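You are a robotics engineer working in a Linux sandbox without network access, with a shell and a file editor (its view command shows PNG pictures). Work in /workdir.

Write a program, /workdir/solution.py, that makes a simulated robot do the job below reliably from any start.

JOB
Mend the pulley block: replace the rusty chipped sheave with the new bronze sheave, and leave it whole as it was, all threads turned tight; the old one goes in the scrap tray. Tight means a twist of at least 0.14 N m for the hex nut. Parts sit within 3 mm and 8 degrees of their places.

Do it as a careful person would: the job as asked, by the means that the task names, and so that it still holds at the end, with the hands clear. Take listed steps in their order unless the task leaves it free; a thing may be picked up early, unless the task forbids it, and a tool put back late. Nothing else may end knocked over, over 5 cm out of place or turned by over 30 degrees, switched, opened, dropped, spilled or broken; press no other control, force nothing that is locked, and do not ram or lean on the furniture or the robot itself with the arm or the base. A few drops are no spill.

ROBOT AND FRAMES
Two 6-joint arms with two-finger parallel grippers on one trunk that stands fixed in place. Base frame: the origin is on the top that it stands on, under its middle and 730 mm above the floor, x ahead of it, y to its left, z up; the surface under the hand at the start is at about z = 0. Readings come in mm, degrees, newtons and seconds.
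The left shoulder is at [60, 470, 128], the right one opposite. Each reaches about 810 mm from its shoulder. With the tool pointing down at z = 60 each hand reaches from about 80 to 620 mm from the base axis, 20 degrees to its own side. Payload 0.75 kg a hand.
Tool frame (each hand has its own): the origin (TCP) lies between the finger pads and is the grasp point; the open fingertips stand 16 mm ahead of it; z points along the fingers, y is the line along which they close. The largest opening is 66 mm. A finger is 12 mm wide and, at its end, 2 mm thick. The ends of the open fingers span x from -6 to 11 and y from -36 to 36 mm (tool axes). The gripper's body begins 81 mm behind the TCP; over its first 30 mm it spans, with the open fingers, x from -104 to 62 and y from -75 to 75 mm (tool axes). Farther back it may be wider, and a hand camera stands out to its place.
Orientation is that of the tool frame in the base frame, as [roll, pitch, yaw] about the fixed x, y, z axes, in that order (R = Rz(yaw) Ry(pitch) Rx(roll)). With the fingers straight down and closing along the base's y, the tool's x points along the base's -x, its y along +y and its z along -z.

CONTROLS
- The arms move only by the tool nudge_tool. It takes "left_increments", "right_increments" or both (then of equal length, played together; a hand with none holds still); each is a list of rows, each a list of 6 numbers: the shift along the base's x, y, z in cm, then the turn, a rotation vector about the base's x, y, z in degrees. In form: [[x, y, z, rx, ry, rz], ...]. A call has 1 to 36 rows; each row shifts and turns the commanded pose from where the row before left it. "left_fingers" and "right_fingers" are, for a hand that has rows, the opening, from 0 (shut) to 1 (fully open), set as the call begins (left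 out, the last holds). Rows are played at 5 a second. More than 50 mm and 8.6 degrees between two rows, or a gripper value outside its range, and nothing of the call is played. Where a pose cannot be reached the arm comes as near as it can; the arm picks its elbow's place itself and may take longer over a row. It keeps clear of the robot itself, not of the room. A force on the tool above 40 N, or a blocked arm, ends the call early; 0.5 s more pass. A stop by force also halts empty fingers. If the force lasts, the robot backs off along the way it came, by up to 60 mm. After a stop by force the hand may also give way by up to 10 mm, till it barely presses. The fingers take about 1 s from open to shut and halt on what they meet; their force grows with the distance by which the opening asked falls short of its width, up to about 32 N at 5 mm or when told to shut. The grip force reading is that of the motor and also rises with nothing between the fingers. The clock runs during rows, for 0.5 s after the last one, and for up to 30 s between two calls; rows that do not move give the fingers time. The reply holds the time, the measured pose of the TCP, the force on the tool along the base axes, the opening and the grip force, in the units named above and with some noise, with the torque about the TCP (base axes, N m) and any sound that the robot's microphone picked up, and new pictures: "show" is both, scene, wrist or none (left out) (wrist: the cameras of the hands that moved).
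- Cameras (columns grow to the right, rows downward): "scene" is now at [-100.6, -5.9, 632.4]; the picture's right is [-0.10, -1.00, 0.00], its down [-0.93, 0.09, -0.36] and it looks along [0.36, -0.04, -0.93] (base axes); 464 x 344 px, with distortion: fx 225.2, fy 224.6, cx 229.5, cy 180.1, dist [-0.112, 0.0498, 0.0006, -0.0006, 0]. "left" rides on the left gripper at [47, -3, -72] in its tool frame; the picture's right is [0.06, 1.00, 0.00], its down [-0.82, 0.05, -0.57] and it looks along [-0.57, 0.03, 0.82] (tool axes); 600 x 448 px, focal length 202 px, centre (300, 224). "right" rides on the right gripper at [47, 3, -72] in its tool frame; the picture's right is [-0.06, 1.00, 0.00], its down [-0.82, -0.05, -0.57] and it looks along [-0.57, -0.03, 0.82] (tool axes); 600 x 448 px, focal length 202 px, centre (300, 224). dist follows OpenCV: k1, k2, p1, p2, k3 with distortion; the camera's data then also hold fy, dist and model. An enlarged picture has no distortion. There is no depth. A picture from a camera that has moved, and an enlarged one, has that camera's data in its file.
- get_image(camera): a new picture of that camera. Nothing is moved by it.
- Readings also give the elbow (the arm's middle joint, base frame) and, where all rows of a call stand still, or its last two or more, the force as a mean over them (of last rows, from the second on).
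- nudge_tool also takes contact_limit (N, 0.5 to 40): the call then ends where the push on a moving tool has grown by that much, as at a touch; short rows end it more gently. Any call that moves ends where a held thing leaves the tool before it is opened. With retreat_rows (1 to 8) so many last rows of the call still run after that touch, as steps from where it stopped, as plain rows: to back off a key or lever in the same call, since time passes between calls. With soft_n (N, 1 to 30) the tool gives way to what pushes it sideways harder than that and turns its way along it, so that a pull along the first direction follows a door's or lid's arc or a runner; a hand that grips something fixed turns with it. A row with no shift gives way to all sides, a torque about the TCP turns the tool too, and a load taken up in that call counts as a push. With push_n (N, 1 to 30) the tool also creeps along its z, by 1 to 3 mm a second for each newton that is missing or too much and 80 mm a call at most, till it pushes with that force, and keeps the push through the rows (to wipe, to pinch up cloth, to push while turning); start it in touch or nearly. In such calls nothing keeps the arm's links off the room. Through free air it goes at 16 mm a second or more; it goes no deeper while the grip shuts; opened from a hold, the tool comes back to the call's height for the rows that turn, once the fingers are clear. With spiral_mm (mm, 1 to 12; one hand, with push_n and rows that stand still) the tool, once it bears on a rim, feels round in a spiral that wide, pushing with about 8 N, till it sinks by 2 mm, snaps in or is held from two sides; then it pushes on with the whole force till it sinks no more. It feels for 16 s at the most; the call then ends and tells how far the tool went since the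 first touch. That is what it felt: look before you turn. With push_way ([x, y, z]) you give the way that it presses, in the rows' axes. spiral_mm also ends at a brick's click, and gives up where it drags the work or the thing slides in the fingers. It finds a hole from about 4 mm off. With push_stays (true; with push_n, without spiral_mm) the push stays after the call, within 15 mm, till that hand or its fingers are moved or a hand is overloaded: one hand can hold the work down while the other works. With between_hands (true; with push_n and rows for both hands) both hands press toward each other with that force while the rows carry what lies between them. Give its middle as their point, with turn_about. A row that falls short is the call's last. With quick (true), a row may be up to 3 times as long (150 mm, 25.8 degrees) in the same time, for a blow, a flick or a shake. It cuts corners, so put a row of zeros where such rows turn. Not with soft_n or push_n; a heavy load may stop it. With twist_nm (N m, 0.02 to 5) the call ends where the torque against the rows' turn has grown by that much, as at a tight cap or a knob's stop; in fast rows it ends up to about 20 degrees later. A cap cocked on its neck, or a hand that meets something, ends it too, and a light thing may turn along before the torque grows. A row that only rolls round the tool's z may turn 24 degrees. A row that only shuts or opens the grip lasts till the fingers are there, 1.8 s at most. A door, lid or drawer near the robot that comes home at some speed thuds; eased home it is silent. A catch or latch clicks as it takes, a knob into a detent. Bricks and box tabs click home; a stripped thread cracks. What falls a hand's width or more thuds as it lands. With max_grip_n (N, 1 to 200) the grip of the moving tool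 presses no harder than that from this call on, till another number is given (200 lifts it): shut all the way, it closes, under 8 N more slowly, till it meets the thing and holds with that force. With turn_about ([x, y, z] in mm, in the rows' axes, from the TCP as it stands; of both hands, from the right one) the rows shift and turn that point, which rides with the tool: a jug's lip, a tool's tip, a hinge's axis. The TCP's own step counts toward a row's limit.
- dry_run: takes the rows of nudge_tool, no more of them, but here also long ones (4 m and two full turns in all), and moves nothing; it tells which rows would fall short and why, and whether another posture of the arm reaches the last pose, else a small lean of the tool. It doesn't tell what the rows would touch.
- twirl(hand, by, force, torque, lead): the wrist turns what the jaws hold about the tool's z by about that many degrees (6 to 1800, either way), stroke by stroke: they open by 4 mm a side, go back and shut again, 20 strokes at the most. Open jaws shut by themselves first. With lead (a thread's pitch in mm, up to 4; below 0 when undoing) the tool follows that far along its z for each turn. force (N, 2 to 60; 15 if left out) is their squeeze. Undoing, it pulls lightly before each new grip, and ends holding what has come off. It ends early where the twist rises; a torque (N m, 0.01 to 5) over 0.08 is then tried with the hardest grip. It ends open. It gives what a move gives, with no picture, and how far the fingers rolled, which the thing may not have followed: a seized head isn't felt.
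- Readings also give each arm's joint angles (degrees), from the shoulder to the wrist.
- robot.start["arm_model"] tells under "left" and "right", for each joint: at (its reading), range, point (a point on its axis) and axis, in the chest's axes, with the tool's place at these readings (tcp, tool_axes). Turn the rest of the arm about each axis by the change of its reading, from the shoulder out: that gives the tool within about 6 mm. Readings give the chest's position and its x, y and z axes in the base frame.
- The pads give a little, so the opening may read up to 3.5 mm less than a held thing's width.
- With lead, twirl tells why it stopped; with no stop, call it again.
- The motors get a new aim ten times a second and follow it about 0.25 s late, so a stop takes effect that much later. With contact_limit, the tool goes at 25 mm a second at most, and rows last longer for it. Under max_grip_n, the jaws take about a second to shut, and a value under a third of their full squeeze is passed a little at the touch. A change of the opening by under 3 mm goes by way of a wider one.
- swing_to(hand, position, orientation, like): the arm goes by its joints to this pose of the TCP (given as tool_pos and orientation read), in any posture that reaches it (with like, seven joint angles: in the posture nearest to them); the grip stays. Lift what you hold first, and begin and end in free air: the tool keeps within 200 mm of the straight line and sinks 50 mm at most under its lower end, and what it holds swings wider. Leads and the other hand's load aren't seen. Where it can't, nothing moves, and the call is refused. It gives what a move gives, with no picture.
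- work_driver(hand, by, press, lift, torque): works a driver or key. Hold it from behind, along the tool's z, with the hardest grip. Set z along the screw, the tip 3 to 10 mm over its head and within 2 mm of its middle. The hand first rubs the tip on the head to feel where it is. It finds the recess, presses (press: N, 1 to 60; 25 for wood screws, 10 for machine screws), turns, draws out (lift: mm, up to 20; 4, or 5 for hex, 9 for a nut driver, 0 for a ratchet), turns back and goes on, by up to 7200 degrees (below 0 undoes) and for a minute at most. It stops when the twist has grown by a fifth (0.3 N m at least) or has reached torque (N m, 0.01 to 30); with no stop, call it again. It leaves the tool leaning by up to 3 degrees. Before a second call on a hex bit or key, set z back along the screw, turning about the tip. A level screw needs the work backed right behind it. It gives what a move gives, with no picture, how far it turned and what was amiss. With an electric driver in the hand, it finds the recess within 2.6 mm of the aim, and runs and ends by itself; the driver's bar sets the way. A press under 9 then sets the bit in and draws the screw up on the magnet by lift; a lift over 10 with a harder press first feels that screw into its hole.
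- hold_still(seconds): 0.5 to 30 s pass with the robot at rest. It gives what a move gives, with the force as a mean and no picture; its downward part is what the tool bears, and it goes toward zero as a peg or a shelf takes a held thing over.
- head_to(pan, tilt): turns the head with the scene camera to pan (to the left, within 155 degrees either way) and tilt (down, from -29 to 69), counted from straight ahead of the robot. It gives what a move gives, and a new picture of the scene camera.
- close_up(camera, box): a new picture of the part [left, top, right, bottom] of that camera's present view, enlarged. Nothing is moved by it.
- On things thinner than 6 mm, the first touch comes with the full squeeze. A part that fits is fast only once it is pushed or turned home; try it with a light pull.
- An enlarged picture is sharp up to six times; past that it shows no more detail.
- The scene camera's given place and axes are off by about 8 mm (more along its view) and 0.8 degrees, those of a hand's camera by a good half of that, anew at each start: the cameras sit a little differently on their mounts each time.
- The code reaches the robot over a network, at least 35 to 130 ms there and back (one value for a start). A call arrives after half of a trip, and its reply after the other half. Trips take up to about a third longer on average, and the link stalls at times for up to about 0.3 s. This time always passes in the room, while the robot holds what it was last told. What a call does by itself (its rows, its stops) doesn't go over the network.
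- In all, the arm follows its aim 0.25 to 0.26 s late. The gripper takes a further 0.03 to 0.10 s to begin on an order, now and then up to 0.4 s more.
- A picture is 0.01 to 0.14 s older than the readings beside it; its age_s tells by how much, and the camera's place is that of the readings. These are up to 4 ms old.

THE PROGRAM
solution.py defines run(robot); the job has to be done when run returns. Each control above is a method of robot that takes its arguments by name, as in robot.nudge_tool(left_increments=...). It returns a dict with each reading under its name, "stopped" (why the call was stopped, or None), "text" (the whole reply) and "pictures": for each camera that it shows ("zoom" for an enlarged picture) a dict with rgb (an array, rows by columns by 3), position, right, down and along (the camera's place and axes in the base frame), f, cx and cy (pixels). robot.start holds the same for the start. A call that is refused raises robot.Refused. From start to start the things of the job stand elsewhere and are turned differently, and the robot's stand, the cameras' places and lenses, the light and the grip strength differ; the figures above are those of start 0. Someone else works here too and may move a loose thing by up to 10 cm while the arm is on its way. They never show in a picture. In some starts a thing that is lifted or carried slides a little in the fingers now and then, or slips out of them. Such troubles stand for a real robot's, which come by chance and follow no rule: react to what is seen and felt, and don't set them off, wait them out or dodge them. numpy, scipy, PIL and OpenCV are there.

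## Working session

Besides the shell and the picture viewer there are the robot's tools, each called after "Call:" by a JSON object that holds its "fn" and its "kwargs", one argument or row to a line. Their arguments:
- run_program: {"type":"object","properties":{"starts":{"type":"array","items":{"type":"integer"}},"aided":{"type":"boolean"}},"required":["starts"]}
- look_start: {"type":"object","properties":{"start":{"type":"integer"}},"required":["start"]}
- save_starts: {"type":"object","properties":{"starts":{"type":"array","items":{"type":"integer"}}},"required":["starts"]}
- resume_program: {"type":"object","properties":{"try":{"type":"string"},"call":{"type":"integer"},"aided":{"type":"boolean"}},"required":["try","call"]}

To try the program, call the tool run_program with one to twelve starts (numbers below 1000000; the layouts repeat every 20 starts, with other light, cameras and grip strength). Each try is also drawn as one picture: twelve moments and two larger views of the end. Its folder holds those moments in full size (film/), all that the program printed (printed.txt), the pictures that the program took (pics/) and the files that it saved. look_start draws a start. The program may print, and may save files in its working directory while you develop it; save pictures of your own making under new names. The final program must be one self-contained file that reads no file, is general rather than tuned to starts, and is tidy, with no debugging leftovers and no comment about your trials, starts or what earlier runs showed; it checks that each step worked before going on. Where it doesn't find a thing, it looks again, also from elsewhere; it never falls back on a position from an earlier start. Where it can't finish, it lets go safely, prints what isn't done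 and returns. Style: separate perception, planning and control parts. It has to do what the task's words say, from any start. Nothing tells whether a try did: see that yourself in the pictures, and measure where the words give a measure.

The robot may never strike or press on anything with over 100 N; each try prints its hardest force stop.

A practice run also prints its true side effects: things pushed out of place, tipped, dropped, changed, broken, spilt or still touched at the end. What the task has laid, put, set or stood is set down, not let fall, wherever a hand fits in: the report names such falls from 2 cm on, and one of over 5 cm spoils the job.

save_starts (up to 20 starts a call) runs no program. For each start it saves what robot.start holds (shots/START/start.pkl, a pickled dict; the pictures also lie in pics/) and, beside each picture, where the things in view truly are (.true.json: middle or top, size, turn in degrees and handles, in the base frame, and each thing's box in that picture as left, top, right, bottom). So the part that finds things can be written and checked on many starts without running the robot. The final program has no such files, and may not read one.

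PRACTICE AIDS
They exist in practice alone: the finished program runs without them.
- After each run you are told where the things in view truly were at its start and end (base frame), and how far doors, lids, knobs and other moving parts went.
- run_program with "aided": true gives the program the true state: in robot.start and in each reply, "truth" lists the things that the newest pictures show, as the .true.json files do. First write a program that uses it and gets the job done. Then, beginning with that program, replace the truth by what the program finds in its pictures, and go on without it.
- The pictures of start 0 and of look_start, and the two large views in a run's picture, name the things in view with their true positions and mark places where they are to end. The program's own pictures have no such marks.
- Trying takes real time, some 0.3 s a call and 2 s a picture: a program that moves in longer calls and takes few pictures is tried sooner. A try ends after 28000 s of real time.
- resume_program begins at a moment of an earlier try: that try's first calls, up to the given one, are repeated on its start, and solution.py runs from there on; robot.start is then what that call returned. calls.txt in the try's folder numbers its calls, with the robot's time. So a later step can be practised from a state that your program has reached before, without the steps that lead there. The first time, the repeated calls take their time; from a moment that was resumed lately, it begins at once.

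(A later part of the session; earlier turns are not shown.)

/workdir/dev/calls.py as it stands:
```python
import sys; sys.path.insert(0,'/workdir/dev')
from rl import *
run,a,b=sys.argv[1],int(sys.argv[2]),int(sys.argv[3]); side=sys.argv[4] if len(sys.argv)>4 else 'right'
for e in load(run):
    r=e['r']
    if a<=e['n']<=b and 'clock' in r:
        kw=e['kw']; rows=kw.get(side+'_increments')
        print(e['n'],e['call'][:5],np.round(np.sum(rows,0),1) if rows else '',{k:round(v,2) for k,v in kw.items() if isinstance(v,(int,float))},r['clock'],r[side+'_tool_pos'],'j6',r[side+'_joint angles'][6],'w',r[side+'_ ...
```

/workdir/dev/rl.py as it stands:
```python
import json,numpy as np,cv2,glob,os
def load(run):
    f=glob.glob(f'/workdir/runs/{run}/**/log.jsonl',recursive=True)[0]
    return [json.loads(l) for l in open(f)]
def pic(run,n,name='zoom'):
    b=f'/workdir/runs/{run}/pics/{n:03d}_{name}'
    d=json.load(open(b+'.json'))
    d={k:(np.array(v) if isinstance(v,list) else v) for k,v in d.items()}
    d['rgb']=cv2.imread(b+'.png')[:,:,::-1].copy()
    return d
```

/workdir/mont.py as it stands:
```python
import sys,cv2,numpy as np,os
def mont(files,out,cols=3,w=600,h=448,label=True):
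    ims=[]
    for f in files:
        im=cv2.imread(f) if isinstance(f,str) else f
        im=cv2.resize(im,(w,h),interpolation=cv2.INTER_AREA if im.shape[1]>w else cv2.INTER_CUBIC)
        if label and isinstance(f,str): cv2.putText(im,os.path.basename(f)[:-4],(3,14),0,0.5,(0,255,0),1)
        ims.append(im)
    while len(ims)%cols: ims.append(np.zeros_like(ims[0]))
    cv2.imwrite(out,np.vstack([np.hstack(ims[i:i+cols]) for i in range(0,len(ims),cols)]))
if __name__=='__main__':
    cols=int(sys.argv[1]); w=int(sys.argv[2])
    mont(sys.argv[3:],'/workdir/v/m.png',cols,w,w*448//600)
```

```bash
cd /workdir && awk '/STEP screw the first/{f=1} f' runs/014_start10/out.txt | cut -c1-170 | head -230
```

```text
STEP screw the first nut tight 413.1
   [281] fit closed_block_outline n=314 share=0.92
   [281] fit closed_block_outline n=38 share=0.11
   [282] fit loose_nut_outline n=100 share=1.00
   [282] survey [('pulley block', (204.0, 138.0, -93)), ('first nut', (118.0, 114.0, -147))] missing []
   [284] l move to [118.3 114.   88. ] err [ 4.3 -1.5 -1.8] [-0.2 -0.  -0.1] F [-0.7  2.7 -2.2] w 65.7 
   [285] fit loose_nut_outline n=96 share=0.96
   [285] look first nut at [125.  105.4] -145.5 moved [ 6.7 -8.6] 1.2 tool z 86.4 tilt 0.2
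   [286] l move to [118.3 114.   29.5] err [-1.   0.7  2.1] [ 0.1  0.1 -0.2] F [-0.9  3.4  0.3] w 31.7 
   [287] fit loose_nut_outline n=89 share=0.89
   [287] look first nut at [118.2 115. ] -145.5 moved [-0.1  1. ] 0.0 tool z 31.8 tilt 0.3
   [288] l move to [118.2 115.   17.3] err [ 0.4 -0.6  0.1] [-0.1  0.   0.4] F [ 0.6 -1.8  1.1] w 31.7 
   [289] fit loose_nut_outline n=96 share=0.96
   [289] look first nut at [118.1 115.5] -145.5 moved [-0.1  0.4] 0.0 tool z 17.5 tilt 0.1
   [290] l trim err [ 0.4 -1.2  0.3] [-0.2  0.  -0.3] dq [-0.  -0.   0.  -0.  -0.1  0.6] sag [-0.1 -0.1 -0.   0.1  0.5  0.3]
   [291] l trim err [ 0.1 -0.3  0.2] [0.1 0.1 0.2] dq [-0.   0.  -0.   0.   0.3 -0.4] sag [-0.1 -0.1 -0.   0.1  0.5  0.4]
   [293] l move to [118.3 115.3  57.5] err [ 0.2  1.4 -1.3] [ 0.1 -0.  -0.1] F [ 0.7 -3.1 -1. ] w 12.2 
   [294] fit loose_nut_outline n=73 share=0.97
   [294] grip first nut [ 0.1  0.1 17.3] lean [-0.3 -0.5] changed [-0.1  0.1 -0.1] [-0.4  0.4  0.1]
   [295] l move to [201.6  92.   81.1] err [-1.4  1.   0.2] [ 0.3 -0.  -0.1] F [-2.7  4.8 -2.4] w 12.2 
   [296] fit loose_nut_outline n=34 share=0.45
While trying to screw the first nut tight: the first nut has shifted in the fingers.
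   [297] l move to [120.  112.1  57.3] err [ 1.2 -1.7 -2.2] [ 0.3 -0.1  0.2] F [ 1.7 -5.7 -0.8] w 12.2 
   [298] fit loose_nut_outline n=72 share=0.95
   [298] grip first nut [ 0.   0.  17.4] lean [-0.1 -0.4] changed [-0.1 -0.   0.1] [ 0.2 -0.2 -0.1]
   [299] l move to [120.  112.1  22.4] err [-0.1  0.  -0.2] [ 0.2 -0.1  0.3] F [ 1.3 -0.4 -0.7] w 12.2 
   [303] l move to [119.5 113.8  80. ] err [ 0.5 -0.5  1.3] [-0.1  0.1 -0.1] F [-0.2 -1.3 -1.1] w 30.2 
   [304] l move to [300. 390. 220.] err [-3.1 -3.7 -3.1] [-0.   0.5 -0.4] F [ 0.7 -0.1 -2.5] w 30.2 
STEP screw the first nut tight 449.4
   [306] fit closed_block_outline n=314 share=0.92
   [306] fit closed_block_outline n=34 share=0.10
   [307] fit loose_nut_outline n=100 share=1.00
   [307] survey [('pulley block', (204.0, 138.0, -93)), ('first nut', (120.0, 113.0, 162))] missing []
   [308] l move to [119.8 112.7  88. ] err [2.4 0.8 1.6] [-0.5 -0.1 -0.1] F [-0.2  0.3 -0.8] w 66.0 
   [309] fit loose_nut_outline n=99 share=0.99
   [309] look first nut at [119.1 113.7] 163.4 moved [-0.7  1. ] 1.4 tool z 89.7 tilt 0.5
   [310] l move to [119.8 112.7  29.5] err [ 1.2 -0.7  0.1] [-0.1 -0.   0.1] F [-0.2  0.2 -1.8] w 32.0 
   [311] fit loose_nut_outline n=5 share=0.05
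   [312] fit loose_nut_outline n=12 share=0.12
While trying to screw the first nut tight: the first nut is not where it was.
   [315] l move to [120.4 111.5  80. ] err [-0.5 -0.1  0.9] [-0.3  0.1 -0.2] F [ 1.5 -1.3  0.3] w 44.0 
   [316] l move to [300. 390. 220.] err [-3.3 -2.8  0.3] [-0.1  0.2 -0.4] F [-3.1  0.  -5.5] w 44.0 
STEP screw the first nut tight 465.5
   [318] fit closed_block_outline n=312 share=0.91
   [318] fit closed_block_outline n=37 share=0.11
   [319] fit loose_nut_outline n=23 share=0.23
   [320] fit loose_nut_outline n=52 share=0.50
   [321] fit loose_nut_outline n=49 share=0.47
   [322] fit loose_nut_outline n=46 share=0.44
   [323] fit loose_nut_outline n=36 share=0.36
   [324] fit loose_nut_outline n=43 share=0.41
   [325] fit loose_nut_outline n=31 share=0.30
   [327] fit loose_nut_outline n=37 share=0.37
   [328] fit loose_nut_outline n=60 share=0.57
   [328] survey [('pulley block', (204.0, 138.0, -93)), ('first nut', (410.0, 214.0, 118))] missing []
   [329] l move to [410.2 214.2  88. ] err [4.2 3.7 0.7] [-0.3 -0.1  0.1] F [-1.2  1.4 -0.1] w 66.0 
   [330] fit loose_nut_outline n=24 share=0.24
   [331] fit loose_nut_outline n=36 share=0.36
While trying to screw the first nut tight: the first nut is not where it was.
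   [332] l move to [300. 390. 220.] err [1.5 0.  0.8] [-0.1 -0.2 -0.2] F [ 3.9 -0.9  2.2] w 66.0 
STEP screw the first nut tight 474.9
   [334] fit closed_block_outline n=315 share=0.92
   [334] fit closed_block_outline n=46 share=0.13
   [335] fit loose_nut_outline n=52 share=0.50
   [336] fit loose_nut_outline n=55 share=0.52
   [337] fit loose_nut_outline n=52 share=0.52
   [338] fit loose_nut_outline n=45 share=0.43
   [339] fit loose_nut_outline n=46 share=0.44
   [340] fit loose_nut_outline n=36 share=0.34
   [341] fit loose_nut_outline n=36 share=0.36
   [343] fit loose_nut_outline n=44 share=0.42
   [344] fit loose_nut_outline n=26 share=0.25
   [345] fit loose_nut_outline n=47 share=0.45
   [346] fit loose_nut_outline n=54 share=0.51
   [347] fit loose_nut_outline n=30 share=0.29
   [348] fit loose_nut_outline n=20 share=0.20
   [349] fit loose_nut_outline n=40 share=0.38
   [351] fit loose_nut_outline n=46 share=0.44
   [352] fit loose_nut_outline n=53 share=0.50
   [353] fit loose_nut_outline n=58 share=0.58
   [353] survey [('pulley block', (204.0, 138.0, -93)), ('first nut', (284.0, 279.0, 107))] missing []
   [354] l move to [284.  278.8  88. ] err [-1.1 -0.7 -0.3] [ 0.  -0.1  0.2] F [-0.7  0.3 -0.7] w 66.0 
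   [355] fit loose_nut_outline n=29 share=0.29
   [356] fit loose_nut_outline n=21 share=0.21
While trying to screw the first nut tight: the first nut is not where it was.
   [357] l move to [300. 390. 220.] err [-4.1 -0.4  0.9] [-0.  -0.3 -0.2] F [ 1.2 -0.4 -1.3] w 66.0 
STEP screw the first nut tight 487.8
   [359] fit closed_block_outline n=312 share=0.91
   [359] fit closed_block_outline n=37 share=0.11
   [360] fit loose_nut_outline n=44 share=0.44
   [361] fit loose_nut_outline n=35 share=0.33
   [362] fit loose_nut_outline n=41 share=0.41
   [363] fit loose_nut_outline n=48 share=0.46
   [364] fit loose_nut_outline n=41 share=0.39
   [365] fit loose_nut_outline n=41 share=0.39
   [366] fit loose_nut_outline n=38 share=0.38
   [368] fit loose_nut_outline n=43 share=0.41
   [369] fit loose_nut_outline n=50 share=0.50
   [370] fit loose_nut_outline n=48 share=0.46
   [371] fit loose_nut_outline n=40 share=0.38
   [372] fit loose_nut_outline n=40 share=0.38
   [373] fit loose_nut_outline n=46 share=0.44
   [374] fit loose_nut_outline n=43 share=0.41
   [376] fit loose_nut_outline n=53 share=0.50
   [377] fit loose_nut_outline n=54 share=0.51
   [378] fit loose_nut_outline n=44 share=0.42
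   [379] fit loose_nut_outline n=42 share=0.40
   [380] fit loose_nut_outline n=36 share=0.34
   [381] fit loose_nut_outline n=34 share=0.32
   [382] fit loose_nut_outline n=32 share=0.30
   [382] survey [('pulley block', (204.0, 138.0, -93)), ('first nut', (284.0, 279.0, 107))] missing ['first nut']
   [383] l move to [284. 250. 170.] err [ 1.1  0.9 -2.5] [-0.   0.3 -0.2] F [-1.   0.9 -1.8] w 66.0 
   [385] fit loose_nut_outline n=27 share=0.27
   [386] fit loose_nut_outline n=32 share=0.32
   [387] fit loose_nut_outline n=21 share=0.23
   [388] fit loose_nut_outline n=41 share=0.43
   [389] fit loose_nut_outline n=29 share=0.32
   [390] l move to [170. 130. 170.] err [ 2.1 -0.8 -0.1] [0.1 0.1 0. ] F [ 1.  -1.1 -0.5] w 66.0 
   [392] fit loose_nut_outline n=13 share=0.12
   [393] fit loose_nut_outline n=13 share=0.13
   [394] fit loose_nut_outline n=26 share=0.26
   [395] fit loose_nut_outline n=16 share=0.15
   [396] fit loose_nut_outline n=15 share=0.15
   [397] l move to [330. 130. 170.] err [-2.2  2.   0.7] [-0.1  0.1  0.3] F [-3.4  4.2 -3.1] w 66.0 
   [399] fit loose_nut_outline n=37 share=0.37
   [400] fit loose_nut_outline n=47 share=0.47
   [401] fit loose_nut_outline n=23 share=0.22
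   [402] fit loose_nut_outline n=43 share=0.43
   [403] fit loose_nut_outline n=37 share=0.35
   [404] l move to [300. 390. 220.] err [ 2.   0.5 -1.1] [-0.  -0.  -0.2] F [-0.7 -1.2 -2. ] w 66.0 
   [405] r move to [ 170. -130.  170.] err [-3.  -1.8  0.6] [ 0.3 -0.2  0.2] F [-2.1 -5.1 -3.5] w 66.0 
   [407] fit loose_nut_outline n=20 share=0.20
   [408] fit loose_nut_outline n=24 share=0.23
   [409] fit loose_nut_outline n=23 share=0.22
   [410] fit loose_nut_outline n=15 share=0.15
   [411] fit loose_nut_outline n=27 share=0.26
   [412] fit loose_nut_outline n=24 share=0.23
   [413] r move to [ 330. -130.  170.] err [-0.3 -1.6 -0.2] [-0.1  0.  -0.1] F [-4.1 -8.  -5.4] w 66.0 
   [415] fit loose_nut_outline n=100 share=0.95
   [416] r move to [ 300. -390.  220.] err [-0.1 -0.5  3.6] [ 0.  -0.3  0.1] F [1.3 1.  1.1] w 66.0 
   [417] l move to [102.4  -4.8  88. ] err [1.1 0.2 0.2] [0.  0.1 0. ] F [-0.1 -4.   0.4] w 66.0 
   [418] fit loose_nut_outline n=89 share=0.99
   [418] look first nut at [114.8  16.5] 109.2 moved [12.4 21.3] -2.1 tool z 88.1 tilt 0.2
   [419] l move to [102.4  -4.8  29.5] err [-1.8 -2.3 -0.3] [-0.   0.1  0.1] F [ 0.3 -0.9 -0.4] w 32.0 
   [420] fit loose_nut_outline n=87 share=0.87
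   [420] look first nut at [103.   -4.9] 109.3 moved [ 0.6 -0.1] 0.1 tool z 29.5 tilt 0.1
   [421] l move to [103.   -4.9  17.3] err [-0.6 -0.2  0.1] [-0.  -0.1 -0.3] F [ 1.  -2.6  0.8] w 32.0 
   [422] fit loose_nut_outline n=81 share=0.81
   [422] look first nut at [102.8  -4.8] 109.4 moved [-0.2  0.1] 0.1 tool z 17.3 tilt 0.1
   [424] l move to [102.1  -5.1  57.2] err [-0.1 -0.6  0.3] [-0.2 -0.1  0.2] F [ 0.5 -5.6  0.2] w 12.2 
   [425] fit loose_nut_outline n=72 share=0.96
   [425] grip first nut [ 0.9  0.  16.9] lean [-1.1 -0.2] changed [ 0.2  0.  -0.4] [-0.3  1.1  0. ]
   [426] l move to [201.7  92.   80.7] err [0.3 0.  0.5] [ 0.1 -0.1  0.2] F [-1.8  2.6 -1.8] w 12.2 
   [427] fit loose_nut_outline n=66 share=0.88
   [427] grip first nut [ 0.8  0.  16.9] lean [-0.7 -0.2] changed [-0.  0.  0.] [-0.  -0.4 -0.1]
   [428] fit closed_block_outline n=230 share=0.81
   [428] look pulley block at [190.2 121.6] -91.6 moved [-13.4 -16.3] 1.4 tool z 79.7 tilt 0.9
   [429] l move to [189.8  75.1  72.2] err [ 0.4 -0.1 -0.7] [0.2 0.1 0.2] F [ 0.7  0.6 -0.7] w 12.2 
   [430] fit closed_block_outline n=156 share=0.90
   [430] look pulley block at [190.7 120.7] -91.8 moved [ 0.6 -0.9] -0.2 tool z 71.4 tilt 1.3
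   [431] l trim err [0.2 0.3 0.2] [ 0.1 -0.1  0.2] dq [ 0.1 -0.  -0.  -0.   0.1 -0. ] sag [-0.1 -0.2 -0.1  0.1  0.4  0.6]
   [432] fit closed_block_outline n=155 share=0.90
   [432] look pulley block at [191.2 120.4] -91.9 moved [ 0.4 -0.3] -0.1 tool z 71.7 tilt 1.3
entered 3.3448545351233747
stroke True 6.4 63.4 165.6 0.012 12.2
   [438] fit closed_block_outline n=178 share=0.88
   [438] look pulley block at [190.7 120.2] -90.9 moved [-0.5 -0.2] 1.0 tool z 63.0 tilt 0.6
   [439] fit nut_outline n=66 share=0.94
lift 6.3957165732362675 6.032798054677102
   [439] nut turn -22.9
recentre [ 0.36 -2.31  0.55] [-0.52  0.32  0.14]
   [441] l trim err [-0.6  0.6  0.1] [ 0.1 -0.2 -0.3] dq [-0.  -0.  -0.1  0.2 -0.2  0.3] sag [-0.1 -0.2 -0.1  0.1  0.2  0.5]
   [442] l trim err [-0.7 -0.2  0.1] [-0.1 -0.2  0. ] dq [ 0.  -0.   0.   0.1 -0.2 -0.2] sag [-0.1 -0.2 -0.1  0.   0.2  0.4]
stroke True 4.99 62.9 165.3 -0.02 12.2
stroke True 3.95 61.8 164.8 0.031 12.2
stroke True 2.92 61.5 165.0 0.03 12.2
   [455] fit closed_block_outline n=170 share=0.85
   [455] look pulley block at [191.1 119.1] -91.9 moved [ 0.4 -1.1] -1.1 tool z 61.3 tilt 0.6
   [456] fit nut_outline n=65 share=0.93
lift 2.915548388966922 2.975832916722439
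   [456] nut turn -19.7
recentre [-0.78 -0.32 -0.85] [0.35 0.5  1.9 ]
stroke True 1.94 60.4 164.7 0.081 12.1
   [461] fit closed_block_outline n=164 share=0.84
   [461] look pulley block at [190.8 118.7] -91.1 moved [-0.3 -0.4] 0.9 tool z 61.0 tilt 0.7
   [462] fit nut_outline n=64 share=0.91
lift 1.9372527737128429 2.030327246845985
   [462] nut turn -21.7
recentre [-0.43 -0.21 -1.46] [0.44 0.52 0.94]
stroke True 1.2 60.5 104.4 -0.03 12.1
stroke True 0.99 60.2 165.6 0.04 12.1
   [468] fit closed_block_outline n=170 share=0.86
   [468] look pulley block at [191.7 118.7] -91.5 moved [ 0.9 -0. ] -0.5 tool z 60.2 tilt 0.7
   [469] fit nut_outline n=64 share=0.91
lift 0.988612485578596 0.8112598472808941
   [469] nut turn -20.9
recentre [ 0.13 -0.18 -0.79] [0.37 0.57 1.19]
stroke True -0.23 59.4 165.7 0.01 12.1
   [475] fit closed_block_outline n=167 share=0.85
   [475] look pulley block at [191.2 118.9] -91.4 moved [-0.4  0.2] 0.1 tool z 59.6 tilt 0.5
   [476] fit nut_outline n=62 share=0.89
lift -0.2308238293121163 0.2743980785134994
   [476] nut turn -21.9
recentre [-0.25 -1.44 -0.24] [0.23 0.41 0.68]
   [478] l trim err [-0.3  0.1  0.6] [-0.5 -0.3 -0.2] dq [ 0.  -0.  -0.   0.3 -0.1  0.4] sag [-0.2 -0.2 -0.1 -0.   0.2  0.3]
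   [480] nudge_tool t=654.2: stopped in row 31 (left hand): the torque grew by the amount asked
stroke False -0.18 59.8 -2.0 0.031 12.1
   [484] fit closed_block_outline n=158 share=0.84
   [484] look pulley block at [192. 118.] -91.9 moved [ 0.8 -0.9] -0.5 tool z 60.4 tilt 0.7
   [485] fit nut_outline n=70 share=1.00
lift -0.1824968424284396 -0.4076482235373078
   [485] nut turn 26.3
recentre [ 0.49 -1.33 -1.05] [ 0.51  0.47 -0.07]
   [487] l trim err [-0.1  1.   2.5] [-0.7 -0.6  0.1] dq [ 0.  -0.2 -0.1 -0.1 -0.  -0.1] sag [-0.2 -0.  -0.1  0.  -0.1  0.4]
   [488] l trim err [ 0.2 -0.1  0.3] [-0.9 -0.5 -0.3] dq [-0.1  0.3 -0.   0.3 -0.4  0.6] sag [-0.1 -0.  -0.  -0.  -0.   0.1]
tighten 2.8 1.8 0.12 12.3 [-2.9  4.9 13.5] 59.4
tighten 6.8 5.8 0.099 12.4 [-4.   7.7 13.1] 59.1
tighten 10.8 9.5 0.17 12.5 [-2.   5.4 11.8] 59.1
tighten 14.8 13.6 0.14 12.6 [-3.3  3.4 12.2] 58.7
tighten 18.8 17.8 0.139 13.1 [-4.1  6.3 10.5] 58.2
   [499] fit closed_block_outline n=127 share=0.78
   [499] look pulley block at [192.2 118.2] -92.0 moved [0.2 0.2] -0.1 tool z 58.2 tilt 0.6
   [500] fit nut_outline n=66 share=0.94
lift 0.0 -0.3969532456716678
   [500] nut turn 17.1
recentre [0.12 1.12 1.18] [ 0.63 -0.03 10.14]
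   [502] l trim err [0.5 1.1 1.4] [-0.3  0.  -0.1] dq [-0.1 -0.3 -0.1 -0.2  0.7  0.1] sag [-0.1  0.1 -0.  -0.  -0.2 -0.1]
   [503] l trim err [ 0.6 -0.1 -0.1] [-0.5  0.1  0. ] dq [-0.   0.2 -0.   0.2 -0.4 -0. ] sag [-0.   0.1  0.   0.  -0.1 -0. ]
tighten 22.3 21.4 0.112 13.3 [-2.4  4.5 12.7] 58.1
tighten 26.3 25.1 0.113 13.6 [-0.7  1.8 12. ] 57.6
```

```bash
cd /workdir; ls runs/014_start10/fit_{296,309,311,312,319,328,353,415}_*; python3 mont.py 4 400 runs/014_start10/fit_{296,309,311,312,319,328,353,415}_*.jpg; grep -E "grip_force" runs/014_start10/log.jsonl | python3 -c "
import sys,json
m=[0,0]
for l in sys.stdin:
    r=json.loads(l)['r']; m=[max(m[0],r['left_grip_force']),max(m[1],r['right_grip_force'])]
print(m)"; python3 dev/calls.py runs/014_start10 486 498 left
```

```text
runs/014_start10/fit_296_103.jpg
runs/014_start10/fit_309_108.jpg
runs/014_start10/fit_311_109.jpg
runs/014_start10/fit_312_110.jpg
runs/014_start10/fit_319_113.jpg
runs/014_start10/fit_328_121.jpg
runs/014_start10/fit_353_142.jpg
runs/014_start10/fit_415_189.jpg
[22.9, 22.4]Traceback (most recent call last):
  File "/workdir/dev/calls.py", line 4, in <module>
    for e in load(run):
             ~~~~^^^^^
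  File "/workdir/dev/rl.py", line 3, in load
    f=glob.glob(f'/workdir/runs/{run}/**/log.jsonl',recursive=True)[0]
      ~~~~~~~~~~~~~~~~~~~~~~~~~~~~~~~~~~~~~~~~~~~~~~~~~~~~~~~~~~~~~^^^
IndexError: list index out of range
```

View /workdir/v/m.png

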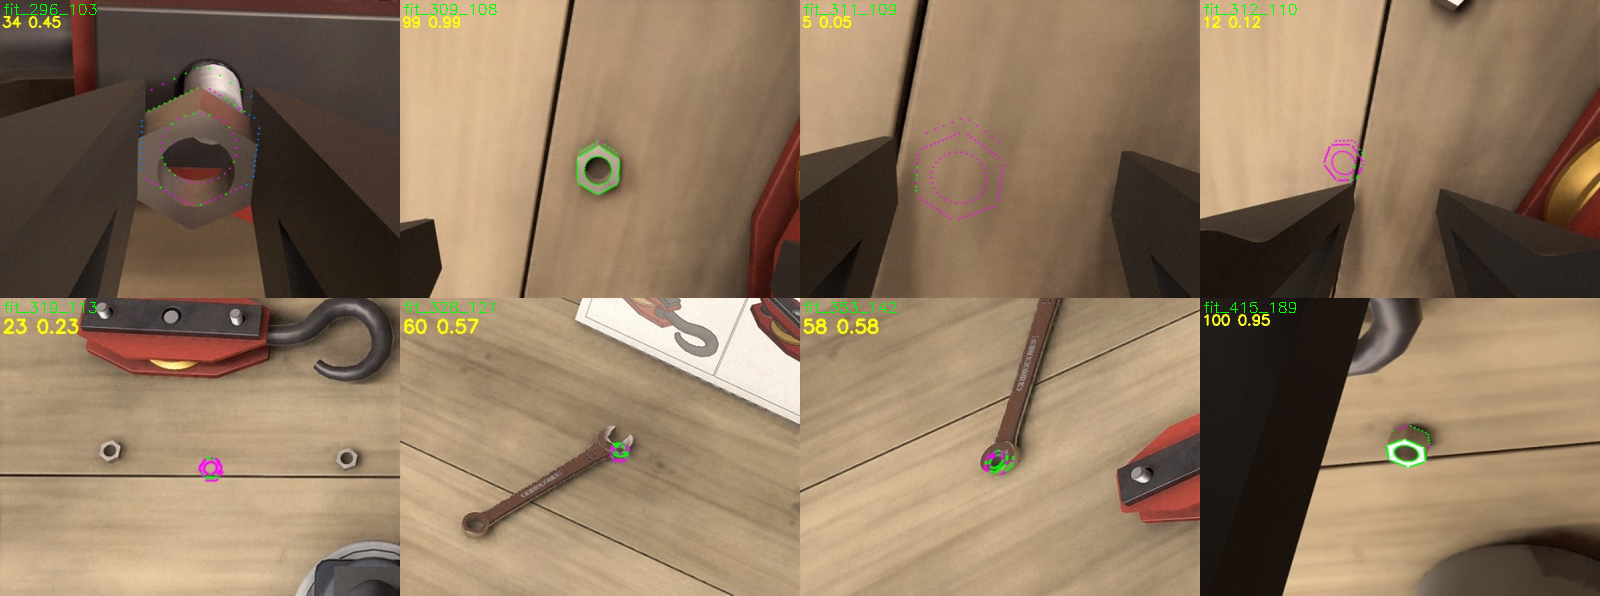

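```bash
cd /workdir && python3 dev/calls.py 014_start10 486 498 left; awk '/tighten 26.3/{f=1} f' runs/014_start10/out.txt | grep -E "tighten|nut turn|recentre|stroke|look" | cut -c1-150; cat > /tmp/g.py <<'EOF'
import glob,json
seen={}
for f in sorted(glob.glob('/workdir/runs/*/log.jsonl')):
    m=[0,0]
    for l in open(f):
        r=json.loads(l)['r']
        if 'left_grip_force' in r: m=[max(m[0],r['left_grip_force']),max(m[1],r['right_grip_force'])]
    s=int(f.split('start')[1].split('/')[0])
    if max(m)>5: seen[s]=m
print(sorted(seen.items()))
EOF
python3 /tmp/g.py; cat dev/ex10.py; ls runs
```

```text
486 nudge [0. 0. 0. 0. 0. 0.] {'left_fingers': 0.48} 658.0 [201.9, 101.8, 60.2] j6 2.0 w 32.1 0.0 F [1.5, -3.6, -1.2] M [0.13, 0.1, 0.0]
487 nudge [ 0.1 -0.1 -0.1 -0.3 -0.1  0.1] {} 659.7 [202.3, 101.3, 61.5] j6 2.1 w 32.1 0.1 F [-1.3, 3.4, -2.9] M [-0.16, -0.09, 0.03]
488 nudge [-0.  -0.1 -0.1  0.   0.1  0. ] {} 661.5 [202.7, 100.1, 59.3] j6 1.5 w 32.1 0.0 F [-0.8, 0.1, -2.2] M [-0.16, -0.14, -0.03]
489 nudge [0. 0. 0. 0. 0. 0.] {'left_fingers': 0.0} 662.6 [202.5, 99.9, 59.5] j6 1.3 w 12.3 22.4 F [0.0, -2.2, 0.6] M [-0.05, -0.1, 0.05]
490 nudge [-0.1  0.2 -1.5  1.9  1.1 -0.2] {} 665.0 [202.6, 99.8, 59.2] j6 1.4 w 12.3 21.9 F [-3.5, 8.6, 12.5] M [-0.1, -0.03, -0.02]
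491 nudge [ 0.   0.   0.  -0.3 -0.  -4. ] {} 665.8 [202.6, 99.8, 59.1] j6 -1.8 w 12.3 22.0 F [-2.9, 4.9, 13.5] M [0.3, 0.08, 0.12]
492 nudge [ 0.   0.   0.  -0.3 -0.  -4. ] {} 666.5 [202.5, 99.7, 58.8] j6 -5.8 w 12.4 22.3 F [-4.0, 7.7, 13.1] M [0.17, -0.01, 0.1]
493 nudge [ 0.   0.   0.  -0.3 -0.  -4. ] {} 667.3 [202.5, 99.5, 58.8] j6 -9.5 w 12.5 21.7 F [-2.0, 5.4, 11.8] M [0.22, 0.01, 0.17]
494 nudge [ 0.   0.   0.  -0.3 -0.  -4. ] {} 668.0 [202.4, 99.4, 58.4] j6 -13.6 w 12.6 21.8 F [-3.3, 3.4, 12.2] M [0.26, 0.01, 0.14]
495 nudge [ 0.   0.   0.  -0.3 -0.  -4. ] {} 668.8 [202.4, 99.2, 57.9] j6 -17.8 w 13.1 22.0 F [-4.1, 6.3, 10.5] M [0.14, -0.05, 0.14]
496 nudge [ 0.1 -0.3  1.4 -1.7 -0.6  0.9] {} 669.6 [202.3, 99.1, 58.0] j6 -18.1 w 13.1 22.1 F [-1.3, -1.5, 0.3] M [0.0, -0.07, 0.09]
497 nudge [0. 0. 0. 0. 0. 0.] {'left_fingers': 0.33} 670.6 [202.4, 99.2, 58.0] j6 -18.1 w 22.1 0.0 F [2.0, -3.4, -0.5] M [0.15, 0.12, 0.01]
498 nudge [0. 0. 0. 0. 0. 0.] {} 671.3 [202.5, 99.2, 58.1] j6 -18.1 w 22.1 0.1 F [1.7, -4.1, -1.2] M [0.09, 0.14, 0.0]
tighten 26.3 25.1 0.113 13.6 [-0.7  1.8 12. ] 57.6
stroke False -0.0 57.6 26.4 0.029 13.7
   [513] look pulley block at [192.2 118.3] -91.7 moved [-0.1  0.1] 0.3 tool z 57.7 tilt 0.7
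   [514] nut turn 16.5
recentre [0.29 1.65 1.74] [ 0.56 -0.35 17.73]
tighten 30.3 29.6 0.143 13.9 [-2.5  4.3 13.5] 58.1
tighten 34.3 33.8 0.103 14.0 [ 0.1  1.8 11.9] 57.6
stroke False -0.01 57.6 35.5 0.018 14.0
   [527] look pulley block at [192.4 118.2] -91.4 moved [ 0.2 -0.1] 0.3 tool z 57.5 tilt 0.5
   [528] nut turn 16.4
recentre [0.72 0.75 1.9 ] [ 0.25 -0.4  27.14]
tighten 39.2 39.2 0.0 13.9 [-4.5  7.9 10.9] 58.1
tighten 43.2 42.7 0.001 14.0 [-2.6  2.9 10.5] 57.7
stroke False -0.09 57.8 69.5 0.02 12.3
   [544] look pulley block at [193.9 118.3] -93.5 moved [1.6 0.1] -2.1 tool z 58.1 tilt 0.5
   [545] nut turn 16.3
recentre [1.84 0.86 1.31] [-0.29 -0.44 -0.63]
tighten 73.5 72.7 0.151 12.3 [-3.6  6.6 11.3] 57.5
stroke False -0.0 57.6 74.0 0.031 12.2
   [556] look pulley block at [196.9 117.4] -96.4 moved [ 3.  -0.9] -2.9 tool z 57.7 tilt 0.6
   [557] nut turn 15.9
recentre [ 0.47 -0.51  1.68] [-0.58 -0.2   0.74]
tighten 78.1 77.1 0.219 12.3 [-1.4  4.4 13. ] 58.0
tighten 82.1 80.8 0.209 12.6 [-2.8  6.9 12.1] 57.6
stroke False -0.0 57.7 82.3 0.042 12.4
   [569] look pulley block at [199.7 116.8] -99.3 moved [ 2.8 -0.6] -2.9 tool z 58.1 tilt 0.9
   [570] nut turn 15.3
recentre [-0.76 -1.34  1.31] [-0.93  0.03  5.47]
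tighten 86.3 85.1 0.211 12.7 [-3.5  9.1 10.6] 57.8
tighten 90.3 89.0 0.199 13.1 [ 0.   2.1 11.7] 57.5
stroke False -0.0 57.4 90.0 0.1 12.7
   [583] look pulley block at [201.8 115.6] -101.7 moved [ 2.1 -1.2] -2.4 tool z 57.6 tilt 1.0
   [584] nut turn 14.4
recentre [-0.72 -1.02  1.78] [-0.93 -0.33  9.29]
tighten 94.1 93.4 0.12 13.3 [-2.4  8.9 11.9] 57.1
stroke False -0.0 57.1 93.8 0.112 13.3
   [595] look pulley block at [202.3 115.1] -101.9 moved [ 0.5 -0.5] -0.2 tool z 57.6 tilt 1.2
   [596] nut turn 14.1
recentre [1.2  0.1  1.77] [-0.84 -0.91 12.88]
tighten 98.0 97.1 0.151 13.3 [-3.   7.6 12.8] 57.6
stroke False 0.07 57.7 98.5 0.112 13.1
   [609] look pulley block at [202.1 114.9] -102.1 moved [-0.2 -0.2] -0.2 tool z 58.0 tilt 1.2
   [610] nut turn 13.9
recentre [-2.4  -0.61  1.43] [-1.1  -0.37 16.99]
tighten 103.0 102.5 0.082 13.8 [-2.1  6.6 12.6] 57.6
stroke False 0.6 57.6 103.5 0.01 13.8
   [622] look pulley block at [202.1 115. ] -102.1 moved [0.1 0. ] -0.0 tool z 57.3 tilt 1.1
   [623] nut turn 13.9
recentre [-0.56  0.82  2.05] [-0.6  -0.9  21.39]
tighten 107.2 106.4 0.141 14.0 [-2.8  5.8 12.6] 58.1
tighten 111.2 110.2 0.101 14.0 [-0.4  3.3 12.2] 57.5
stroke False 0.22 57.3 145.8 0.032 12.3
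   [635] look pulley block at [202.7 114.5] -102.2 moved [ 0.6 -0.4] -0.1 tool z 57.4 tilt 1.1
   [636] nut turn 12.6
recentre [-0.54  1.51  1.96] [-0.83 -0.73  3.24]
tighten -150.6 -152.2 0.241 12.5 [-2.1  6.4 13.9] 57.3
[(0, [32.8, 32.2]), (1, [33.7, 33.9]), (2, [32.6, 32.7]), (3, [33.9, 33.6]), (4, [33.5, 33.7]), (5, [31.6, 31.1]), (6, [31.7, 31.0]), (7, [33.8, 33.4]), (8, [31.4, 31.7]), (9, [0.2, 33.9]), (10, [22.9, 22.4]), (11, [33.7, 33.8]), (12, [33.6, 33.5]), (13, [0.2, 33.9]), (19, [0.2, 33.8])]
def run(robot):
    job=Job(robot); link=job.link
    for h in job.hands: h.arm.synchronise()
    job.clear_hands(); job.find()
    T={t['name']:t for t in robot.start['truth']}
    hook=np.array(T['hook block']['centre'][:2])
    nut=min(job.scene.nuts,key=lambda n:distance(job.block.place_of(n)[:3,3],hook))
    H=nearest_hand(job.hands,[job.block.place_of(nut)[:3,3]]); A=H.arm
    def tr():
        ts=link.call('get_image',camera=A.side)['truth']; b=[t for t in ts if t['name']=='hook block'][0]
        n=sorted([t for t in ts if t['name']=='hex nut'],key=lambda t:distance(t['centre'],b['centre']))
        return b['yaw'],n[0]['yaw']-b['yaw'] if n else None
    def st(tag,truth=True):
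        a=A.twist; A.nudge([STILL]*4); b=A.twist; link.call('hold_still',seconds=0.6); c=A.twist
        print(tag,f"cmd {A.command[5]/DEG:.1f} defl {(A.command[5]-A.angles[5])/DEG:.2f} tw {a:.3f} {b:.3f} {c:.3f} w {A.opening} g {A.reading('grip_force')} Fz {A.reading('wrist_force')[2]} z {A.tool[2,3]:.1f}",tr() if truth else '')
    H.reach_for_nut(nut,-1); H.shut_on(nut); st('shut')
    for k in range(6): A.roll(-0.6*DEG); st('undo',k==5)
    A.roll(-50*DEG); st('undone')
    A.sink(10,press=True); st('press',False)
    A.roll(10*DEG); st('free',False)
    ok=A.roll(50*DEG,0,3*DEG,twist_nm=0.07); st(f'stop {ok}')
    A.roll(-15*DEG); A.sink(10,press=True); st('press')
    for k in range(14):
        A.roll(3*DEG); st('tight',k%2)
        if A.command[5]-A.angles[5]>1.9*DEG or A.opening>12.7: break
    st('end')
    for k in range(9): A.roll(-0.6*DEG); st('undo',k==8)
    A.relax(); A.set_fingers(30); H.rise(80); H.look(job.block); H.park()
002_start14
003_start1
003_start9
004_start9
005_start9
006_start17
006_start37
006_start5
006_start7
007_start1
007_start13
007_start9
008_start1
008_start13
008_start19
008_start9
009_start13
009_start19
009_start3
009_start9
010_start0
010_start1
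010_start15
011_start12
011_start3
011_start5
011_start9
012_start12
012_start3
012_start5
012_start9
013_start0
013_start1
013_start10
013_start11
013_start12
013_start2
013_start3
013_start4
013_start5
013_start6
013_start7
013_start8
014_start0
014_start1
014_start10
014_start11
014_start12
014_start2
014_start3
014_start4
014_start5
014_start6
014_start7
014_start8
```

```bash
cd /workdir && for s in 3 9 12; do echo == $s; grep -E "^(shut|undo|press|free|stop|tight|end)" runs/012_start$s/out.txt | cut -c1-130; done
```

```text
== 3
shut cmd 132.4 defl -0.07 tw -0.010 0.060 0.020 w 11.9 g 32.7 Fz 0.9 z 58.4 (-92.0, 0.0)
undo cmd 131.8 defl -0.39 tw -0.100 -0.020 -0.050 w 11.9 g 32.7 Fz 0.0 z 58.4 
undo cmd 131.2 defl -0.29 tw -0.080 -0.020 -0.030 w 11.9 g 32.4 Fz 0.7 z 58.3 
undo cmd 130.6 defl -0.19 tw -0.090 -0.080 -0.070 w 11.9 g 33.5 Fz 1.2 z 58.3 
undo cmd 130.0 defl -0.47 tw -0.100 -0.040 -0.079 w 11.9 g 32.7 Fz 0.7 z 58.3 
undo cmd 129.4 defl -0.59 tw -0.140 -0.100 -0.100 w 11.9 g 32.6 Fz -0.8 z 58.4 
undo cmd 128.8 defl -0.48 tw -0.071 -0.060 -0.031 w 11.9 g 33.1 Fz 3.6 z 58.3 (-92.0, 2.0)
undone cmd 78.8 defl -0.59 tw -0.059 -0.050 -0.090 w 11.9 g 33.2 Fz 0.0 z 58.4 (-92.0, 52.0)
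press cmd 79.4 defl 0.07 tw 0.019 0.079 0.040 w 11.9 g 32.7 Fz 14.0 z 58.0 
free cmd 89.4 defl -0.01 tw 0.031 -0.020 0.000 w 11.9 g 33.0 Fz 17.4 z 57.8 
stop False cmd 132.8 defl 0.06 tw 0.060 0.040 0.020 w 11.9 g 33.4 Fz -0.2 z 57.4 (-92.0, -1.0)
press cmd 118.2 defl 0.28 tw 0.030 -0.021 0.009 w 11.9 g 33.2 Fz 17.2 z 56.9 (-92.0, 14.0)
tight cmd 121.2 defl 0.27 tw 0.081 0.108 0.029 w 11.9 g 33.3 Fz 13.6 z 56.8 
tight cmd 124.2 defl 0.57 tw 0.051 0.069 0.108 w 11.9 g 32.9 Fz 15.7 z 56.9 (-92.0, 8.0)
tight cmd 127.2 defl 0.17 tw 0.131 0.120 0.069 w 11.9 g 32.6 Fz 19.8 z 56.8 
tight cmd 130.2 defl 0.68 tw 0.228 0.177 0.148 w 11.9 g 33.0 Fz 17.1 z 56.9 (-92.0, 3.0)
tight cmd 133.2 defl 0.77 tw 0.229 0.168 0.169 w 11.9 g 33.2 Fz 16.8 z 56.8 
tight cmd 136.2 defl 0.77 tw 0.238 0.188 0.169 w 11.9 g 32.9 Fz 14.6 z 56.9 (-92.0, -3.0)
tight cmd 139.2 defl 0.90 tw 0.210 0.178 0.158 w 11.9 g 33.2 Fz 16.7 z 56.8 
tight cmd 142.2 defl 0.97 tw 0.278 0.217 0.188 w 12.2 g 33.0 Fz 16.7 z 56.8 (-93.0, -7.0)
tight cmd 145.2 defl 0.67 tw 0.259 0.179 0.190 w 12.2 g 33.2 Fz 12.5 z 56.8 
tight cmd 148.2 defl 0.57 tw 0.279 0.198 0.209 w 12.2 g 32.8 Fz 16.4 z 56.8 (-93.0, -11.0)
tight cmd 151.2 defl 0.46 tw 0.339 0.149 0.179 w 12.2 g 32.8 Fz 11.1 z 56.8 
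tight cmd 154.2 defl 0.88 tw 0.320 0.220 0.199 w 12.2 g 33.6 Fz 13.9 z 56.8 (-93.0, -16.0)
tight cmd 157.2 defl 0.95 tw 0.349 0.259 0.199 w 12.2 g 32.7 Fz 15.2 z 56.8 
tight cmd 160.2 defl 0.85 tw 0.310 0.230 0.219 w 12.2 g 33.3 Fz 14.1 z 56.8 (-93.0, -20.0)
end cmd 160.2 defl 0.75 tw 0.219 0.178 0.179 w 12.2 g 32.9 Fz 14.7 z 56.9 (-93.0, -20.0)
undo cmd 159.6 defl 0.08 tw 0.120 0.089 0.149 w 12.2 g 33.0 Fz 12.5 z 56.9 
undo cmd 159.0 defl -0.31 tw 0.069 0.039 0.059 w 12.2 g 32.9 Fz 12.2 z 56.8 
undo cmd 158.4 defl 0.08 tw -0.002 0.059 0.079 w 12.2 g 33.4 Fz 15.2 z 56.8 
undo cmd 157.8 defl -0.30 tw -0.020 -0.031 0.010 w 12.2 g 33.2 Fz 13.8 z 56.7 
undo cmd 157.2 defl -0.11 tw -0.022 0.018 0.058 w 12.2 g 32.4 Fz 17.6 z 56.8 
undo cmd 156.6 defl -0.12 tw -0.011 -0.000 0.020 w 12.2 g 33.0 Fz 12.6 z 56.9 
undo cmd 156.0 defl -0.11 tw -0.063 -0.022 0.027 w 12.2 g 32.9 Fz 20.0 z 56.8 
undo cmd 155.4 defl -0.23 tw -0.070 -0.042 0.018 w 12.2 g 32.5 Fz 20.9 z 56.8 
undo cmd 154.8 defl -0.42 tw -0.050 -0.051 0.010 w 12.2 g 33.3 Fz 14.9 z 56.8 (-93.0, -21.0)
== 9
shut cmd 99.9 defl 0.14 tw -0.001 0.019 0.019 w 11.9 g 33.2 Fz 2.4 z 56.9 (-72.0, 0.0)
undo cmd 99.3 defl -0.13 tw -0.089 0.001 -0.039 w 11.9 g 33.2 Fz 0.2 z 57.1 
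undo cmd 98.7 defl -0.76 tw -0.080 -0.079 -0.009 w 11.9 g 32.8 Fz 0.2 z 57.1 
undo cmd 98.1 defl -0.76 tw -0.141 -0.101 -0.081 w 11.9 g 32.9 Fz 2.1 z 57.0 
undo cmd 97.5 defl -0.73 tw -0.110 -0.079 -0.060 w 11.9 g 32.8 Fz 0.1 z 57.1 
undo cmd 96.9 defl -0.56 tw -0.081 -0.071 -0.051 w 11.9 g 32.9 Fz 0.8 z 57.1 
undo cmd 96.3 defl -0.24 tw -0.087 -0.059 -0.049 w 11.9 g 33.0 Fz -2.1 z 57.1 (-72.0, 2.0)
undone cmd 46.3 defl -0.44 tw -0.000 -0.040 -0.030 w 11.9 g 33.3 Fz 0.5 z 57.2 (-72.0, 52.0)
press cmd 46.9 defl 0.07 tw 0.019 0.030 0.029 w 11.9 g 33.0 Fz 16.2 z 56.6 
free cmd 56.9 defl 0.47 tw 0.141 0.180 0.140 w 11.9 g 32.9 Fz 18.1 z 56.6 
stop False cmd 58.3 defl -0.35 tw 0.031 -0.020 0.010 w 11.9 g 33.0 Fz 0.1 z 56.8 (-72.0, 41.0)
press cmd 44.0 defl -0.11 tw 0.020 0.070 0.091 w 11.9 g 33.1 Fz 16.1 z 56.6 (-72.0, 55.0)
tight cmd 47.0 defl 0.76 tw 0.231 0.140 0.112 w 11.9 g 32.5 Fz 16.8 z 56.4 
tight cmd 50.0 defl 0.71 tw 0.211 0.161 0.142 w 11.9 g 33.2 Fz 17.6 z 56.4 (-72.0, 50.0)
tight cmd 53.0 defl 0.16 tw 0.183 0.072 0.120 w 11.9 g 33.1 Fz 19.4 z 56.5 
tight cmd 56.0 defl 0.50 tw 0.220 0.100 0.099 w 11.9 g 33.4 Fz 16.8 z 56.5 (-72.0, 44.0)
tight cmd 59.0 defl 0.42 tw 0.201 0.160 0.101 w 11.9 g 33.0 Fz 16.5 z 56.5 
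tight cmd 62.0 defl 0.19 tw 0.139 0.121 0.099 w 11.9 g 33.3 Fz 16.3 z 56.5 (-72.0, 38.0)
tight cmd 65.0 defl 0.19 tw 0.093 0.102 0.103 w 11.9 g 33.1 Fz 19.9 z 56.5 
tight cmd 68.0 defl 0.19 tw 0.109 0.149 0.100 w 11.9 g 33.4 Fz 17.4 z 56.4 (-72.0, 32.0)
tight cmd 71.0 defl 0.41 tw 0.160 0.110 0.110 w 11.9 g 33.0 Fz 17.1 z 56.4 
tight cmd 74.0 defl 0.28 tw 0.103 0.073 0.082 w 11.9 g 33.2 Fz 17.1 z 56.5 (-72.0, 26.0)
tight cmd 77.0 defl 0.21 tw 0.180 0.100 0.120 w 11.9 g 32.9 Fz 15.0 z 56.5 
tight cmd 80.0 defl 0.39 tw 0.131 0.130 0.140 w 11.9 g 33.1 Fz 18.0 z 56.5 (-72.0, 20.0)
tight cmd 83.0 defl 0.27 tw 0.099 0.111 0.151 w 11.9 g 32.9 Fz 20.3 z 56.6 
tight cmd 86.0 defl 0.71 tw 0.170 0.130 0.141 w 11.9 g 32.9 Fz 21.8 z 56.6 (-72.0, 14.0)
end cmd 86.0 defl 0.68 tw 0.141 0.109 0.119 w 11.9 g 32.8 Fz 20.8 z 56.6 (-72.0, 14.0)
undo cmd 85.4 defl 0.11 tw 0.012 0.000 0.050 w 11.9 g 32.9 Fz 12.8 z 56.6 
undo cmd 84.8 defl -0.39 tw -0.079 -0.039 -0.030 w 11.9 g 32.8 Fz 19.3 z 56.6 
undo cmd 84.2 defl -0.02 tw -0.061 -0.051 -0.051 w 11.9 g 33.0 Fz 16.9 z 56.6 
undo cmd 83.6 defl -0.30 tw -0.110 -0.030 -0.011 w 11.9 g 33.0 Fz 17.8 z 56.6 
undo cmd 83.0 defl -0.61 tw -0.129 -0.060 -0.010 w 11.9 g 32.9 Fz 18.1 z 56.6 
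undo cmd 82.4 defl -0.40 tw -0.041 -0.011 -0.051 w 11.9 g 32.6 Fz 17.7 z 56.6 
undo cmd 81.8 defl -0.21 tw -0.061 -0.010 -0.040 w 11.9 g 32.9 Fz 16.8 z 56.6 
undo cmd 81.2 defl -0.61 tw -0.039 -0.069 -0.020 w 11.9 g 32.7 Fz 15.3 z 56.6 
undo cmd 80.6 defl -0.31 tw -0.061 -0.021 -0.011 w 11.9 g 33.1 Fz 18.7 z 56.6 (-71.0, 17.0)
== 12
shut cmd 104.4 defl -0.06 tw -0.030 0.010 -0.001 w 12.0 g 33.3 Fz 0.3 z 59.3 (-59.0, 0.0)
undo cmd 103.8 defl -0.57 tw -0.089 -0.020 -0.060 w 12.0 g 32.8 Fz 0.3 z 59.3 
undo cmd 103.2 defl -0.26 tw -0.100 -0.030 -0.060 w 12.0 g 33.3 Fz 0.1 z 59.4 
undo cmd 102.6 defl -0.28 tw -0.170 -0.080 -0.050 w 12.0 g 33.1 Fz 0.1 z 59.4 
undo cmd 102.0 defl -0.38 tw -0.140 -0.100 -0.070 w 12.0 g 33.1 Fz -0.2 z 59.4 
undo cmd 101.4 defl -0.45 tw -0.150 -0.120 -0.080 w 12.0 g 33.6 Fz 0.4 z 59.5 
undo cmd 100.8 defl -0.47 tw -0.090 -0.090 -0.090 w 12.0 g 33.0 Fz -0.2 z 59.5 (-59.0, 3.0)
undone cmd 50.8 defl -0.27 tw 0.010 0.000 0.010 w 12.0 g 33.4 Fz 0.3 z 59.6 (-59.0, 53.0)
press cmd 51.0 defl -0.15 tw 0.029 0.039 0.050 w 12.0 g 33.0 Fz 10.6 z 59.5 
free cmd 61.0 defl 0.12 tw 0.010 0.060 -0.000 w 12.0 g 32.7 Fz 11.9 z 59.3 
stop False cmd 105.6 defl 0.14 tw 0.019 -0.010 0.010 w 12.0 g 32.9 Fz 0.5 z 58.8 (-59.0, -1.0)
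press cmd 91.4 defl 0.04 tw 0.019 -0.002 0.019 w 12.0 g 32.8 Fz 13.3 z 58.6 (-59.0, 13.0)
tight cmd 94.4 defl 0.09 tw 0.062 0.081 0.051 w 12.0 g 32.8 Fz 17.3 z 58.2 
tight cmd 97.4 defl -0.04 tw 0.070 0.019 -0.000 w 12.0 g 33.3 Fz 11.5 z 58.0 (-59.0, 8.0)
tight cmd 100.4 defl 0.15 tw 0.110 0.091 0.060 w 12.0 g 33.3 Fz 12.3 z 57.9 
tight cmd 103.4 defl 0.48 tw 0.111 0.111 0.072 w 12.0 g 33.3 Fz 12.9 z 57.7 (-59.0, 2.0)
tight cmd 106.4 defl 0.45 tw 0.191 0.141 0.151 w 12.0 g 32.9 Fz 13.8 z 57.5 
tight cmd 109.4 defl 0.45 tw 0.200 0.151 0.110 w 12.2 g 33.0 Fz 11.6 z 57.3 (-59.0, -3.0)
tight cmd 112.4 defl 0.45 tw 0.190 0.141 0.170 w 12.2 g 33.0 Fz 15.7 z 57.2 
tight cmd 115.4 defl 0.57 tw 0.288 0.178 0.169 w 12.2 g 32.7 Fz 9.2 z 57.1 (-59.0, -9.0)
tight cmd 118.4 defl 0.84 tw 0.341 0.191 0.182 w 12.2 g 33.8 Fz 11.9 z 57.1 
tight cmd 121.4 defl 0.66 tw 0.352 0.200 0.149 w 12.2 g 33.2 Fz 14.8 z 57.1 (-59.0, -14.0)
tight cmd 124.4 defl 0.66 tw 0.302 0.231 0.201 w 12.2 g 32.8 Fz 15.3 z 57.1 
tight cmd 127.4 defl 0.66 tw 0.369 0.241 0.230 w 12.2 g 32.8 Fz 14.3 z 57.1 (-60.0, -18.0)
tight cmd 130.4 defl 1.09 tw 0.349 0.259 0.229 w 12.2 g 32.9 Fz 10.1 z 57.1 
tight cmd 133.4 defl 0.86 tw 0.339 0.229 0.178 w 12.2 g 33.1 Fz 11.1 z 57.1 (-60.0, -23.0)
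end cmd 133.4 defl 0.76 tw 0.178 0.197 0.128 w 12.2 g 33.4 Fz 10.1 z 57.1 (-60.0, -23.0)
undo cmd 132.8 defl 0.07 tw 0.132 0.118 0.127 w 12.2 g 33.3 Fz 13.3 z 57.1 
undo cmd 132.2 defl -0.24 tw 0.037 0.040 0.048 w 12.2 g 33.3 Fz 11.7 z 57.1 
undo cmd 131.6 defl -0.33 tw -0.050 0.010 0.049 w 12.2 g 32.7 Fz 13.4 z 57.1 
undo cmd 131.0 defl -0.04 tw -0.063 0.047 0.059 w 12.2 g 33.1 Fz 12.3 z 57.1 
undo cmd 130.4 defl -0.33 tw -0.040 0.020 -0.011 w 12.2 g 32.8 Fz 12.6 z 57.1 
undo cmd 129.8 defl -0.05 tw -0.069 -0.054 0.029 w 12.2 g 33.0 Fz 13.8 z 57.1 
undo cmd 129.2 defl -0.33 tw -0.040 -0.010 0.011 w 12.0 g 32.5 Fz 13.2 z 57.1 
undo cmd 128.6 defl -0.53 tw -0.159 -0.139 -0.102 w 12.0 g 32.6 Fz 12.8 z 57.1 
undo cmd 128.0 defl -0.44 tw -0.153 -0.090 -0.100 w 12.0 g 33.0 Fz 12.6 z 57.1 (-60.0, -23.0)
```

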